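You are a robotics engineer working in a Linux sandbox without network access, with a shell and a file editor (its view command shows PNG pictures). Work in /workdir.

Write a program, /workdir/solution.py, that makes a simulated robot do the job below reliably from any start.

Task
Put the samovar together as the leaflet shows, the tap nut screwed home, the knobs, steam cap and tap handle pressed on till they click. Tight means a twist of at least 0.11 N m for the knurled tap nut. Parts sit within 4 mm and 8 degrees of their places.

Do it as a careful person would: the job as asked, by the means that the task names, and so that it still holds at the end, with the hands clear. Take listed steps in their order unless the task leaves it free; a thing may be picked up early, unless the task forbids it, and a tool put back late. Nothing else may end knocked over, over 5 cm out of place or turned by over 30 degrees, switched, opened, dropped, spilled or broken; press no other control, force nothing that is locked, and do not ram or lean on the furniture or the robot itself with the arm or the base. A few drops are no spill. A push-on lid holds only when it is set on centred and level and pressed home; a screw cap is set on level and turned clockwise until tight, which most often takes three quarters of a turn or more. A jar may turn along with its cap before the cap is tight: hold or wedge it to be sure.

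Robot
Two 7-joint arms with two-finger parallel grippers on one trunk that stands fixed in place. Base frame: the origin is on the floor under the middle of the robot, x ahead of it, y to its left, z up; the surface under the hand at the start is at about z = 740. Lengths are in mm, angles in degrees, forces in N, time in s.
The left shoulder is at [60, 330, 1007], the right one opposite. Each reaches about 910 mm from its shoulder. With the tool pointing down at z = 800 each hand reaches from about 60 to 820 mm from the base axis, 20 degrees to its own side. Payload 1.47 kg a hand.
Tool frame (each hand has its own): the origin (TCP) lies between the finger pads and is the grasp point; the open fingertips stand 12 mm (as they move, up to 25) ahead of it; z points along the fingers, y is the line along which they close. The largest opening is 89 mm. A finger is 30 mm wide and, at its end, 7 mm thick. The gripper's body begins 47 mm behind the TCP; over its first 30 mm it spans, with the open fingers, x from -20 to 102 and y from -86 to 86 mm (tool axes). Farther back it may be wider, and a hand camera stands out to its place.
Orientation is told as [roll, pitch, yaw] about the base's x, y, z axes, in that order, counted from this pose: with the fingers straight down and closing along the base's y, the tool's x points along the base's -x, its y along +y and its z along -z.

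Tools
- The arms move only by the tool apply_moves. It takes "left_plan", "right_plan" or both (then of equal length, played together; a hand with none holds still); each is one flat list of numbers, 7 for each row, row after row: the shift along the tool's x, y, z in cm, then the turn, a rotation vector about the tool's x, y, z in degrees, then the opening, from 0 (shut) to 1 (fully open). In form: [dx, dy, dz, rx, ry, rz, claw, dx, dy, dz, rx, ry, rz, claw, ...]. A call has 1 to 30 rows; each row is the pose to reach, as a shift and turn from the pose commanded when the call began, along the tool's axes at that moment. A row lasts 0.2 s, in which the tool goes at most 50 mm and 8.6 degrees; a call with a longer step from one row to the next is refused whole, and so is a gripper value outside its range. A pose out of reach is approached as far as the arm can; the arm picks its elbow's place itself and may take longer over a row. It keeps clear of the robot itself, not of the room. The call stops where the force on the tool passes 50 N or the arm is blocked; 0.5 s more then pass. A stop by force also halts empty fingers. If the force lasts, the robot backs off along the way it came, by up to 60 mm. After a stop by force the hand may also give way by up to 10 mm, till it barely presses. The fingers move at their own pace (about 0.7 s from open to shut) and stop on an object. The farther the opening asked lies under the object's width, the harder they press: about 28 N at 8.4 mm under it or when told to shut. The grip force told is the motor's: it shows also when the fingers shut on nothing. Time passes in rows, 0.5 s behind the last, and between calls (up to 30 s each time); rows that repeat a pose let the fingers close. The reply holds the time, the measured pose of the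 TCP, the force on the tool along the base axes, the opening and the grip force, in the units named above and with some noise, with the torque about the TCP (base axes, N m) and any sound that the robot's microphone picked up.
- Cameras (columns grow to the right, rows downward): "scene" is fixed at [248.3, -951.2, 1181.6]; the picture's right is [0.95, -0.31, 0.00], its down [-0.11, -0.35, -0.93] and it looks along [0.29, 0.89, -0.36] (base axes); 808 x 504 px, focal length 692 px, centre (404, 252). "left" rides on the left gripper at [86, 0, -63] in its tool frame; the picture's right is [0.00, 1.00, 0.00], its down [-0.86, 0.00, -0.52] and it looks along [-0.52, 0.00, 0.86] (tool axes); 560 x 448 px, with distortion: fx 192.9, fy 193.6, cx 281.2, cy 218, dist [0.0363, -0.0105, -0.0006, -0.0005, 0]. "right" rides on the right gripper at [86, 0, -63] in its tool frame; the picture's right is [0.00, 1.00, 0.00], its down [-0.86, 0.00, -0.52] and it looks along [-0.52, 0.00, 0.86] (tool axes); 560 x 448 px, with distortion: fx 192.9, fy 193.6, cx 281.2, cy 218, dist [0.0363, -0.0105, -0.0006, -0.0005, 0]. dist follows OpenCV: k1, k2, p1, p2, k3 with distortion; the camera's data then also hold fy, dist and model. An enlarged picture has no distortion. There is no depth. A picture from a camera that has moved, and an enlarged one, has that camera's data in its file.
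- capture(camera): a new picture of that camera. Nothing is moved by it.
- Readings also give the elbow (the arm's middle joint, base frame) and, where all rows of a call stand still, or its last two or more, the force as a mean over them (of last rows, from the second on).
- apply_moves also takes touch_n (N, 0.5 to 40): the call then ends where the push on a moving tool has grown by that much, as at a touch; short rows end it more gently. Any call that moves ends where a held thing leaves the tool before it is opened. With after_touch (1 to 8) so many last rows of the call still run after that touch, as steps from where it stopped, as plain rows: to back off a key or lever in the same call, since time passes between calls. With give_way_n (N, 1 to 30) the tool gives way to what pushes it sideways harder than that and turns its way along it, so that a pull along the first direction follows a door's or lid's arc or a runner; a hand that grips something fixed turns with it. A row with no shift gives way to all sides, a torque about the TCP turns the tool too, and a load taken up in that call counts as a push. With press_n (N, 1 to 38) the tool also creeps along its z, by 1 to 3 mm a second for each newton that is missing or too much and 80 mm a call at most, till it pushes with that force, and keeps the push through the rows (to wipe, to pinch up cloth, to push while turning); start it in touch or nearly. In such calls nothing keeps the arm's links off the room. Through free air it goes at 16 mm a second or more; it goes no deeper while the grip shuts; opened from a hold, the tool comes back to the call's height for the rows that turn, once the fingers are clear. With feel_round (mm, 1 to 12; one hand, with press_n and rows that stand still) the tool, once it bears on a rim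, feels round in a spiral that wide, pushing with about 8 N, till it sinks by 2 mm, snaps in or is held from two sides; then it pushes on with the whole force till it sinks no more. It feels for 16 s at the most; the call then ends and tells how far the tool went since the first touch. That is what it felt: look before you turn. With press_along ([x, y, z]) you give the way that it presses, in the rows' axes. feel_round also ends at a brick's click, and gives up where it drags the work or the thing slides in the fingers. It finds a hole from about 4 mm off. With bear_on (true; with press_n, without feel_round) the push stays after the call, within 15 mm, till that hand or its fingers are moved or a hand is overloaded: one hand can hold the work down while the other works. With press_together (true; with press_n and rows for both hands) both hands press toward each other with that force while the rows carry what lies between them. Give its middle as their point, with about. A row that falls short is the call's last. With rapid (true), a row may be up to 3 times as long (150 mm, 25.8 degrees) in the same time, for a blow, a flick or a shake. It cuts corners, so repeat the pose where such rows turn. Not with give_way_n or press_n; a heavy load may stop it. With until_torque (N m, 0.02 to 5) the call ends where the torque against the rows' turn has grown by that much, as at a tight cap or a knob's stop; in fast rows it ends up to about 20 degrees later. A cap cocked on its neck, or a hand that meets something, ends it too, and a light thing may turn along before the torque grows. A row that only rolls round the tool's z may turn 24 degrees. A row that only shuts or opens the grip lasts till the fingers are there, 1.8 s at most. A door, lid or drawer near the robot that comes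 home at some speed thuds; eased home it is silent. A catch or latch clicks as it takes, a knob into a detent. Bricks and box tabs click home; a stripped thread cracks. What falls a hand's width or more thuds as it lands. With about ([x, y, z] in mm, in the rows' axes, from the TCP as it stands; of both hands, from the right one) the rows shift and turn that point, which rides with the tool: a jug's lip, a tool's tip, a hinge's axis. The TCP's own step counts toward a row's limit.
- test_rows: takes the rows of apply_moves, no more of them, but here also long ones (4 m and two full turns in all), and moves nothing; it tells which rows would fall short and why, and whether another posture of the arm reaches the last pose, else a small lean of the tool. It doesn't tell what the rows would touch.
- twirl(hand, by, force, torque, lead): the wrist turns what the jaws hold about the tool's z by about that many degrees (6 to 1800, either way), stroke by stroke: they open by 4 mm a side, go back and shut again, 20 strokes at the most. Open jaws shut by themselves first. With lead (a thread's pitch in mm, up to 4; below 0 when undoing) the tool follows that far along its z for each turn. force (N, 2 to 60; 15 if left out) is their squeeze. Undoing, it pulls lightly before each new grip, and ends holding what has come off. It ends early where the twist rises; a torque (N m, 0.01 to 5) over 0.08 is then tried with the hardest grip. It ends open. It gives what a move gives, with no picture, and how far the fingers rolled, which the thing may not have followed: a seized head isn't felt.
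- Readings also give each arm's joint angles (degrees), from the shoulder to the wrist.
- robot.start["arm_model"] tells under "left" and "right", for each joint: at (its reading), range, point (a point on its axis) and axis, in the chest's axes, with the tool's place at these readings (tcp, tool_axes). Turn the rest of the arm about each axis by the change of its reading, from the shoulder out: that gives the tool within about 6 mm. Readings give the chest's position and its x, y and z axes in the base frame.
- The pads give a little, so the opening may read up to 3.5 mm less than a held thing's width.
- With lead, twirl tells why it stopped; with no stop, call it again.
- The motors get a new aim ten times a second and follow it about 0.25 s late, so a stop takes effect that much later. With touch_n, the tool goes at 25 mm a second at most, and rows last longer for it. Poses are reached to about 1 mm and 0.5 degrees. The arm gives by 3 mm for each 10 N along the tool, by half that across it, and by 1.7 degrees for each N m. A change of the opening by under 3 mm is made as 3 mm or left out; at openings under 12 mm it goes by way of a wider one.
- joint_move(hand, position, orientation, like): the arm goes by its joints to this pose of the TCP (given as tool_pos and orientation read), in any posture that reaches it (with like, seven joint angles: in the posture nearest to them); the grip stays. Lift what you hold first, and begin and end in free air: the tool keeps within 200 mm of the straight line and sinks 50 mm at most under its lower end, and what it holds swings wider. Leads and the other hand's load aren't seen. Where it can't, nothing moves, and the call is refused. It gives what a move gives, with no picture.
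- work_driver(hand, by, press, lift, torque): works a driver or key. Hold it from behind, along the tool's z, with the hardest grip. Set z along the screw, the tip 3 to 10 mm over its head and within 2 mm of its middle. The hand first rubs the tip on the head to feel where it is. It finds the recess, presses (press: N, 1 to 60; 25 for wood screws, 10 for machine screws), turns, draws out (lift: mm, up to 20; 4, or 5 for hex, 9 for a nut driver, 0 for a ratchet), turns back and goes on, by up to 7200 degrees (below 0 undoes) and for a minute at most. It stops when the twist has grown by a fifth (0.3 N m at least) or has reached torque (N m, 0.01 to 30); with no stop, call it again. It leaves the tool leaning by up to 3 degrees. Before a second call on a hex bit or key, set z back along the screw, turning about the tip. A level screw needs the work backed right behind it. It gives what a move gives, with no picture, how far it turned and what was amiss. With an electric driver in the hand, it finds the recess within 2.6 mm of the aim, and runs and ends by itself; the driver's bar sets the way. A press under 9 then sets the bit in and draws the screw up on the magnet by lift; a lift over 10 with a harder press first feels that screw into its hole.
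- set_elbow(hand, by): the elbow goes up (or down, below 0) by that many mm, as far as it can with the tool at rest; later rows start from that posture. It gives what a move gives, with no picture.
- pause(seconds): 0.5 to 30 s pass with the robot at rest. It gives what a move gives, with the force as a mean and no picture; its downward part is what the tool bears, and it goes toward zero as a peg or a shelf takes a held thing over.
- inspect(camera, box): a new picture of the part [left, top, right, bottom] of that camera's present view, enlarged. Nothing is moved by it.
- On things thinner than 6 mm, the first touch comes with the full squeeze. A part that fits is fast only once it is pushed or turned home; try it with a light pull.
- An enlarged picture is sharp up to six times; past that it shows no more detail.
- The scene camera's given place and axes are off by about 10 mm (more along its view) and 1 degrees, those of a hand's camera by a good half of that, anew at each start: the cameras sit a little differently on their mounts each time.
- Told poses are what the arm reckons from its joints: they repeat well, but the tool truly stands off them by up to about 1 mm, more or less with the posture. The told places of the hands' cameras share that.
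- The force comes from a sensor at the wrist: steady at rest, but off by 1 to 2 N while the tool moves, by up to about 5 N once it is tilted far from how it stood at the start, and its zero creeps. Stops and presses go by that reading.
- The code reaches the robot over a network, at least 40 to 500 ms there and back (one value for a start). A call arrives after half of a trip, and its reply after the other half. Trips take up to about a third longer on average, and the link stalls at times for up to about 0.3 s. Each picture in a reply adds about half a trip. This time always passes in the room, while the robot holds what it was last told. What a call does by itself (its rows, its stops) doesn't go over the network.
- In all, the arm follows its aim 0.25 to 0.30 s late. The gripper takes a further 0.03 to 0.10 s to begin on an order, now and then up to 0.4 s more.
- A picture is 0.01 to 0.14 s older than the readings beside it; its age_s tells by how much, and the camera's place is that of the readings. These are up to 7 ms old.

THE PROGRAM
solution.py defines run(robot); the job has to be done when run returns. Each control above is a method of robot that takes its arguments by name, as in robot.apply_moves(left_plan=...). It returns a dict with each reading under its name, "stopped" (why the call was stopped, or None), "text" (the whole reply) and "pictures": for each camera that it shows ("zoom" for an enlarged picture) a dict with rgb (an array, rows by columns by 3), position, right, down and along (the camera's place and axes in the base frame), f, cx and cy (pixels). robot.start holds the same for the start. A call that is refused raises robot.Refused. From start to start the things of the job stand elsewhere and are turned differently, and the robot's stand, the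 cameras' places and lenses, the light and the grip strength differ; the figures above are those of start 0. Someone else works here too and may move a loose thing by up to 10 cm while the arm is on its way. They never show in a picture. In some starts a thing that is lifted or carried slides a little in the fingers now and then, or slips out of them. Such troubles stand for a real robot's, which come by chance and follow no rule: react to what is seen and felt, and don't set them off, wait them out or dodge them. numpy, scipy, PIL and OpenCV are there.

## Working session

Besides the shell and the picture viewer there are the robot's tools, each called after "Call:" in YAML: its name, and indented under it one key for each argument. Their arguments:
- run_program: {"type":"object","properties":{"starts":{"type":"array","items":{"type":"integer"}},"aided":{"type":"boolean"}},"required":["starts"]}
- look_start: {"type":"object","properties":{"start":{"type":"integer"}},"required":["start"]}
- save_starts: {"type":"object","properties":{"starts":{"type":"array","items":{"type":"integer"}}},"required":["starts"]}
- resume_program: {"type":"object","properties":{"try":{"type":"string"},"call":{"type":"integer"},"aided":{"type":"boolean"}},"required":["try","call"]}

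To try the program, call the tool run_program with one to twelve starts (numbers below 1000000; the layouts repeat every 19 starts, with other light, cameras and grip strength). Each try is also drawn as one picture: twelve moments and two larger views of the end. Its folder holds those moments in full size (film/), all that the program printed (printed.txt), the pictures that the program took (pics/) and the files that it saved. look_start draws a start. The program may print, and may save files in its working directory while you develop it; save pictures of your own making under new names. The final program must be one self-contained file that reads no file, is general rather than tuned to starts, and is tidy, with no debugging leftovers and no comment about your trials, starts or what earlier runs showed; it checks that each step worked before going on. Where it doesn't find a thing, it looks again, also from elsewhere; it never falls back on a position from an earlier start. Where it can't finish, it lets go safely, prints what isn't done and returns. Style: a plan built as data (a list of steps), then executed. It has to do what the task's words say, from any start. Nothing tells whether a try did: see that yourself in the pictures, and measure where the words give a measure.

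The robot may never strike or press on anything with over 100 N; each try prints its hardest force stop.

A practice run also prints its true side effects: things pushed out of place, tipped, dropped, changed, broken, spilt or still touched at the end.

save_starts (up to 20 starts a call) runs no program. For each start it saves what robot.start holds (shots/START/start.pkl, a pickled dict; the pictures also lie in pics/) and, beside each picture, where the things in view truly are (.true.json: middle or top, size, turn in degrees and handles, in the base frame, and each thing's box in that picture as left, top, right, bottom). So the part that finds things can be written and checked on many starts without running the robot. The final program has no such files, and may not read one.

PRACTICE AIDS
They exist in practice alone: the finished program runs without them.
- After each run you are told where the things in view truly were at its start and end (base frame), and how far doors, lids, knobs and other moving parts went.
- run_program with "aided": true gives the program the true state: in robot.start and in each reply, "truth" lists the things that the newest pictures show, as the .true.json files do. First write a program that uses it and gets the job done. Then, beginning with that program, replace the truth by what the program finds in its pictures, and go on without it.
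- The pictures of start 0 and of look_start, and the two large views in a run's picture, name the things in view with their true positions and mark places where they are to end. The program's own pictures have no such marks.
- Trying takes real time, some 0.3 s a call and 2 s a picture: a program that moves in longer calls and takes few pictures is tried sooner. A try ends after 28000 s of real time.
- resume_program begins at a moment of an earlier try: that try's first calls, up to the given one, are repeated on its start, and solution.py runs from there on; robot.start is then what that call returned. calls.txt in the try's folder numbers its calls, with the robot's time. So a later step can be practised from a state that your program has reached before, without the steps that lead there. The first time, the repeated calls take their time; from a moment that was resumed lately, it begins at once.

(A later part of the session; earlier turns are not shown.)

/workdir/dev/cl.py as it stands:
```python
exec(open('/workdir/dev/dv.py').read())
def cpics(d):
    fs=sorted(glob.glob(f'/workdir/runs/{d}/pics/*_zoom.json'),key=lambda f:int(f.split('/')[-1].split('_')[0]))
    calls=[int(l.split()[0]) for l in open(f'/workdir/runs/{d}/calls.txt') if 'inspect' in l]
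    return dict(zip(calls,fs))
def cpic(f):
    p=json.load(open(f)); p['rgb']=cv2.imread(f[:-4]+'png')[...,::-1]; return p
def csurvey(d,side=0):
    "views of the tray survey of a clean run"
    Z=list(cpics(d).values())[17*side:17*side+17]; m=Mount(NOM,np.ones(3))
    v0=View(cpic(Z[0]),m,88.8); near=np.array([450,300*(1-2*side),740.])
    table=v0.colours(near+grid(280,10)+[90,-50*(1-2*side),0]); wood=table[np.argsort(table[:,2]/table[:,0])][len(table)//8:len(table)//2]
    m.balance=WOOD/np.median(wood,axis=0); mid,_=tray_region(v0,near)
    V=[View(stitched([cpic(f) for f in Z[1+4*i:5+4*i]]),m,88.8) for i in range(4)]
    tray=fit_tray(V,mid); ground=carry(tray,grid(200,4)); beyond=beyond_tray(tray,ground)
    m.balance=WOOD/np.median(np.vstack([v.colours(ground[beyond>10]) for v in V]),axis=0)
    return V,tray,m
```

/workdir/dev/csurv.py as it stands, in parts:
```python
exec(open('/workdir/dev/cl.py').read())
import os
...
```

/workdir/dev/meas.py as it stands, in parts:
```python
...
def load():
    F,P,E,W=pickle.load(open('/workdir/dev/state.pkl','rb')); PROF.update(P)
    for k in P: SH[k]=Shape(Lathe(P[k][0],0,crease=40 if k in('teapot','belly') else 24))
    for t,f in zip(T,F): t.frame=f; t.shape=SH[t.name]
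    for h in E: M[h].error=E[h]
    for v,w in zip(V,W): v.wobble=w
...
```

View /workdir/v/a.jpg

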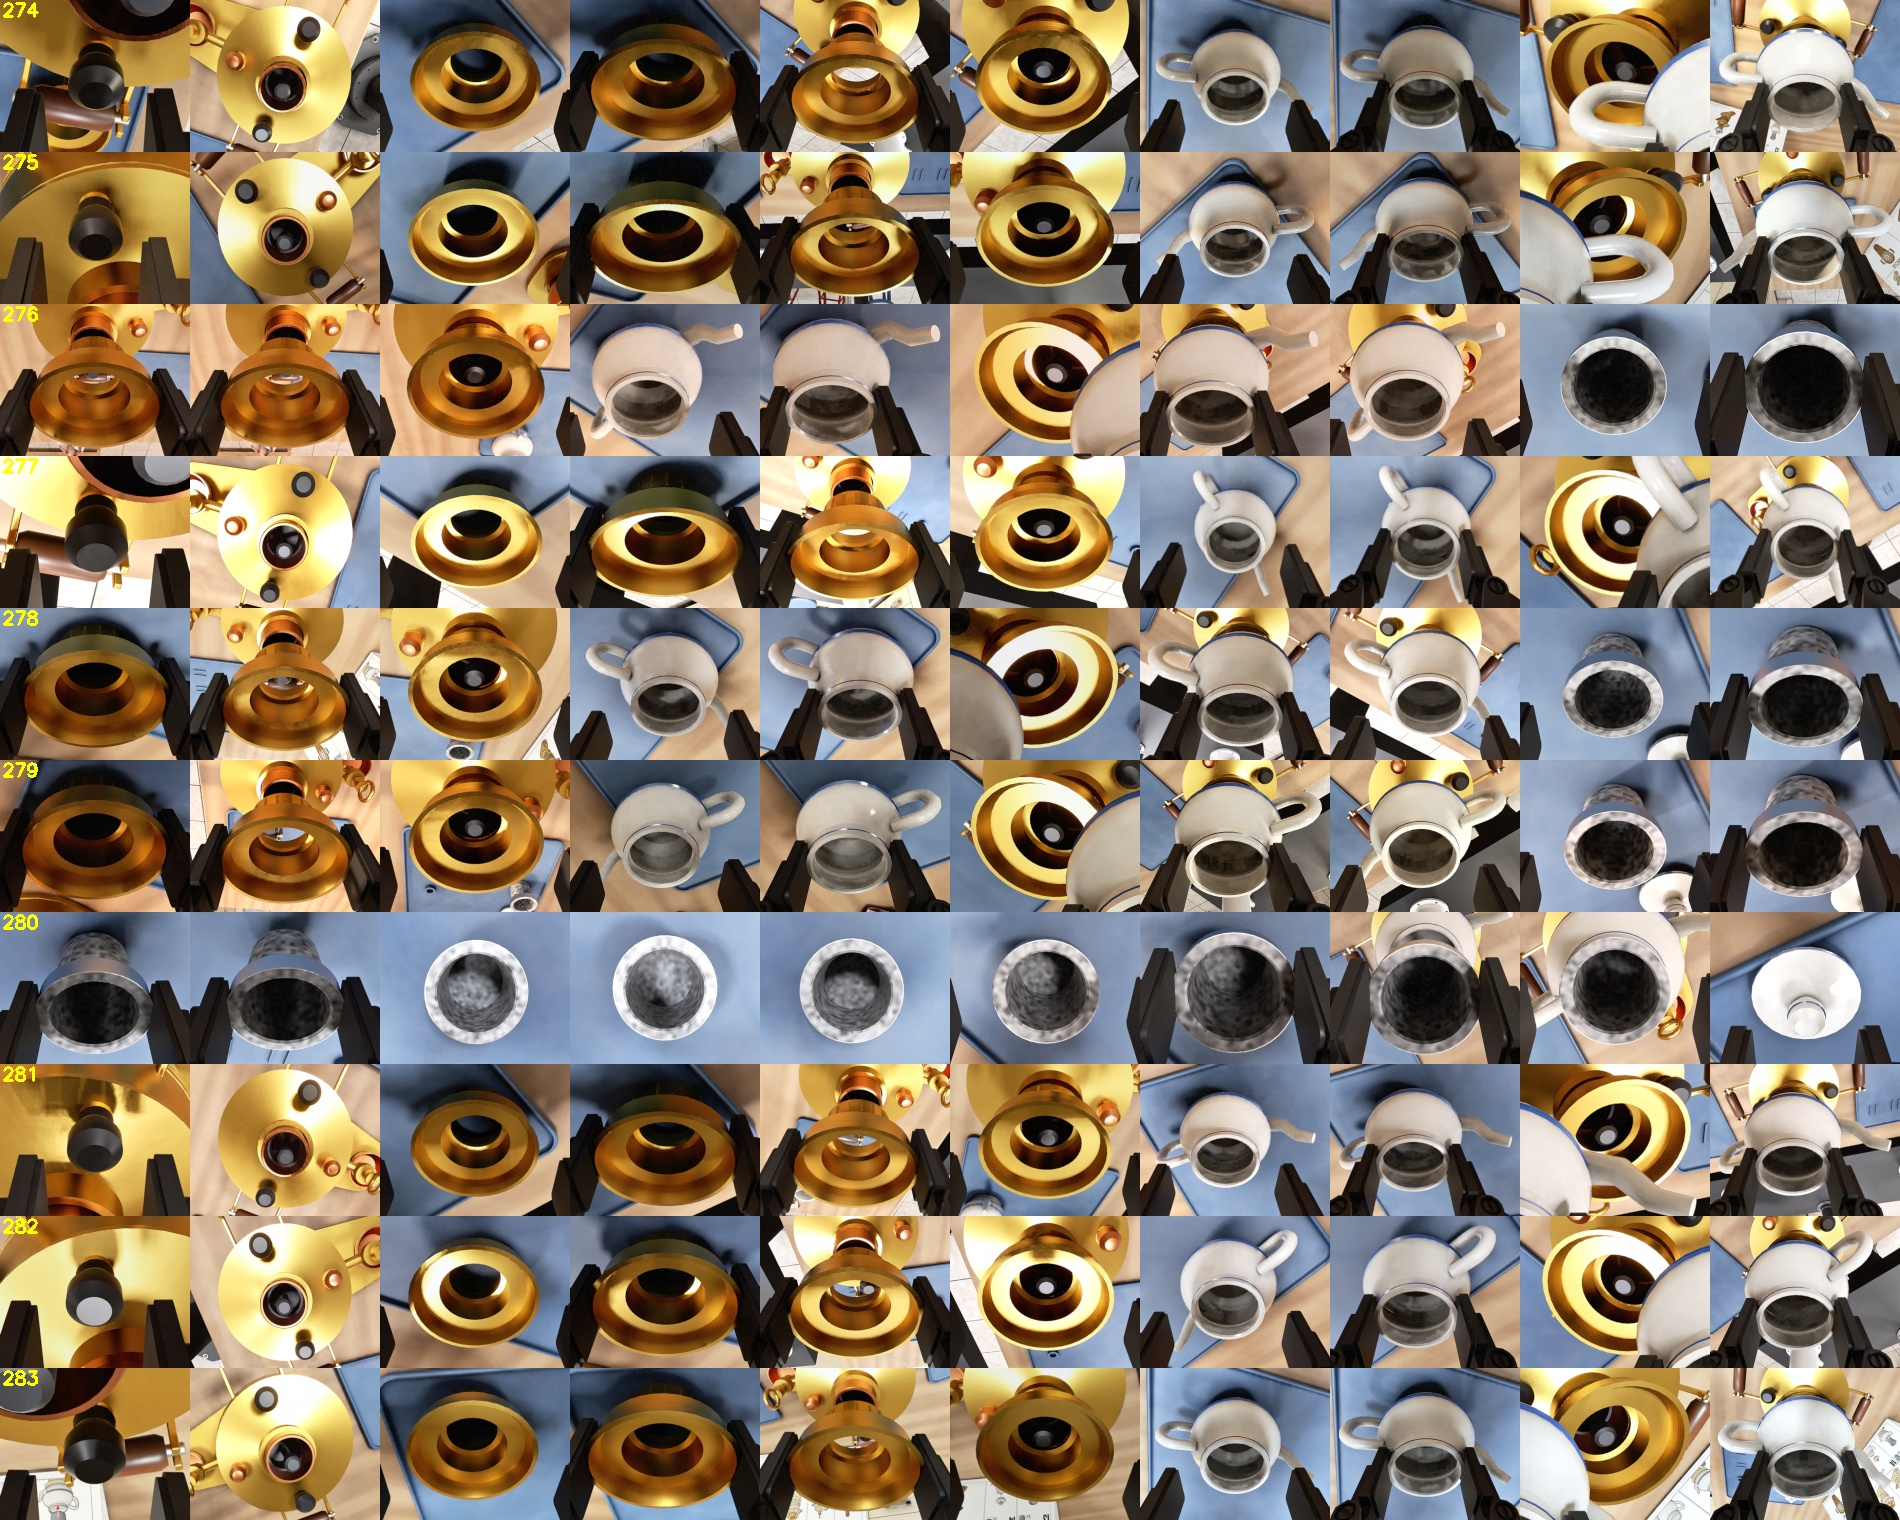

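View /workdir/v/b.jpg

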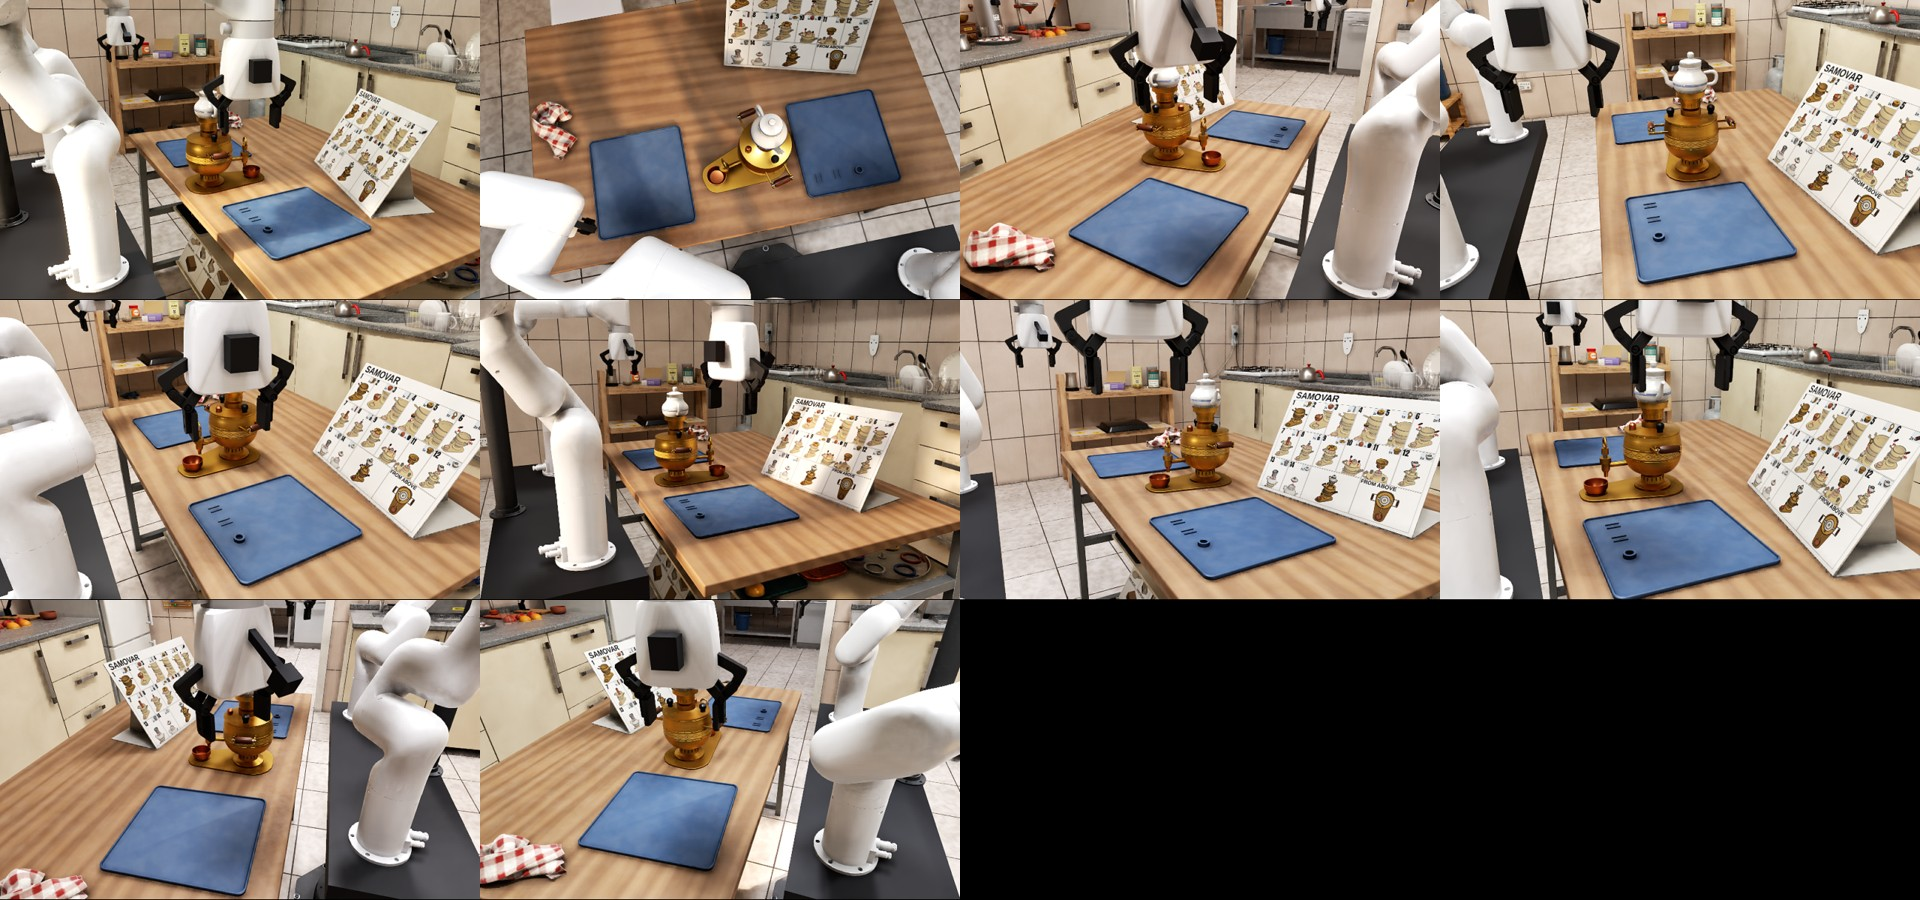

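```bash
cd /workdir; export OMP_NUM_THREADS=1; grep -v -E "apply_moves$|inspect$" runs/039_start279/calls.txt | head; cat > t2.py <<'E'
exec(open('/workdir/dev/cl.py').read())
rows=[]
for s,sl in ((274,slice(0,20)),(279,slice(11,31)),(280,slice(-42,-22))):
    L=[f for f in cpics(f'039_start{s}').values() if json.load(open(f))['f']>420][sl]
    im=[]
    for f in L:
        i=cv2.resize(cv2.imread(f[:-4]+'png'),(190,152),interpolation=cv2.INTER_AREA); i=(255*(i/255.)**.75).astype('u1')
        cv2.putText(i,f"{s}:"+f.split('/')[-1].split('_')[0],(2,14),0,.45,(0,255,255),1); im.append(i)
    rows+=[np.hstack(im[:10]),np.hstack(im[10:])]
cv2.imwrite('v/a.jpg',np.vstack(rows))
E
python3 t2.py; grep -n -E "truth|open\(|pickle|TEST|debug" solution.py; wc -l solution.py
```

```text
375 911.0 s joint_move
2285 solution.py
```

View /workdir/v/a.jpg

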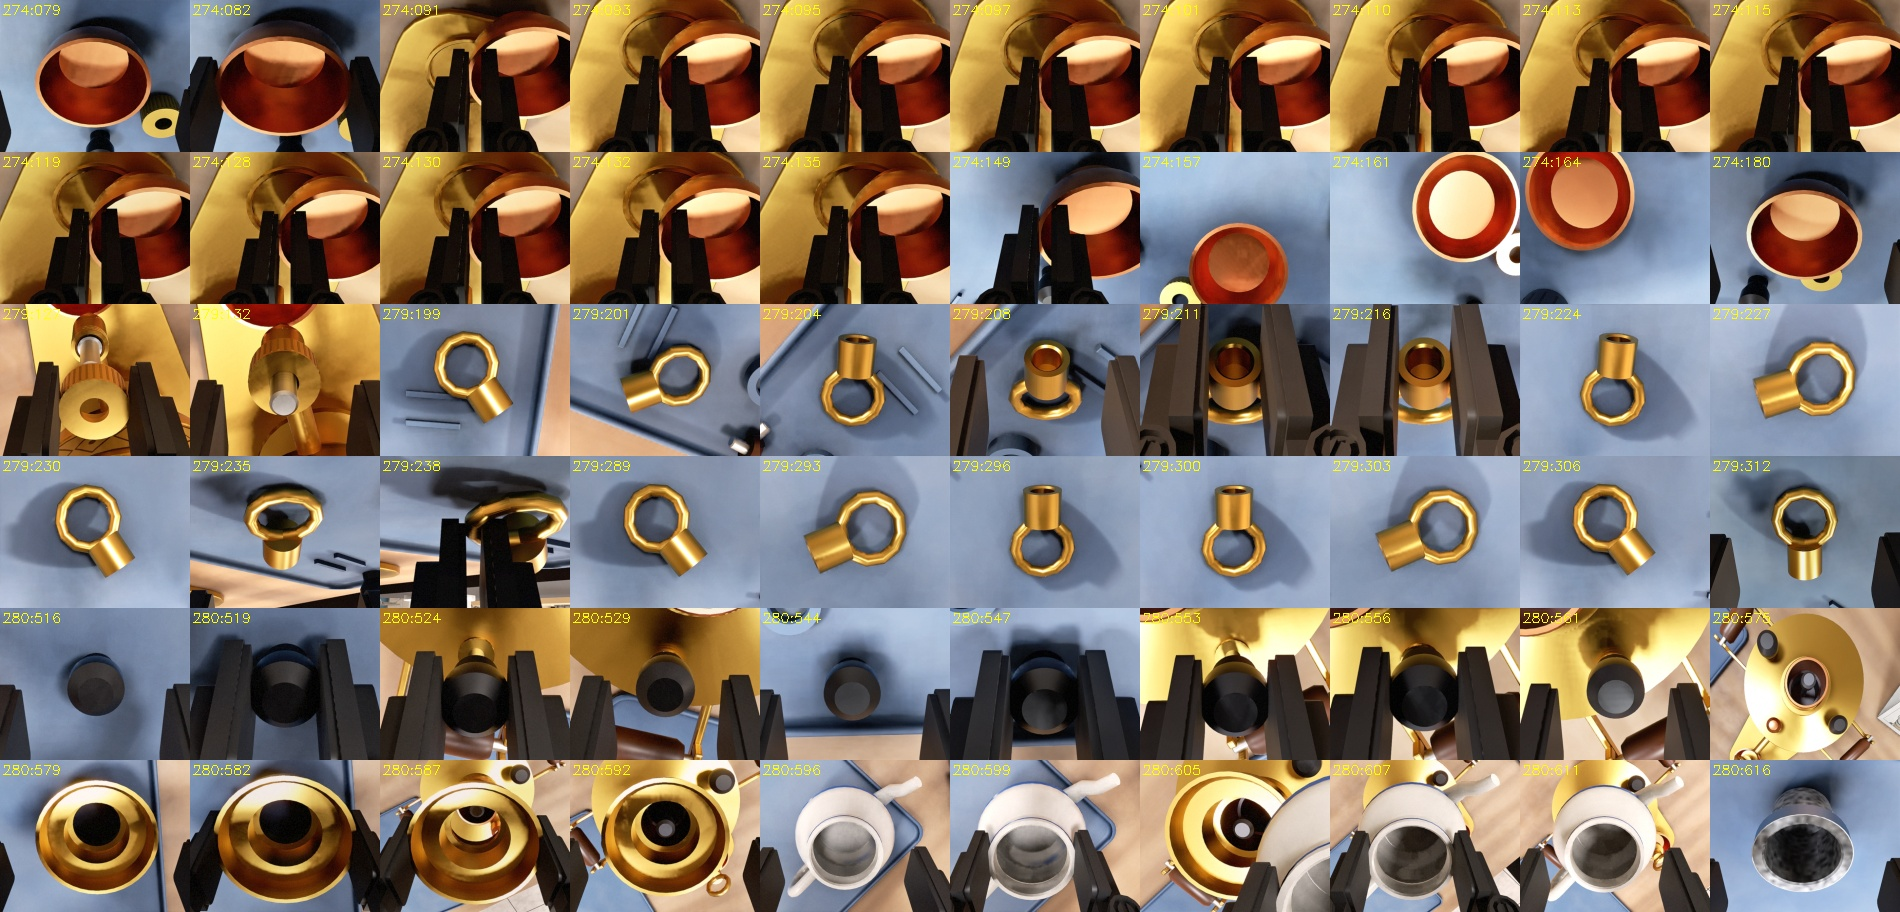

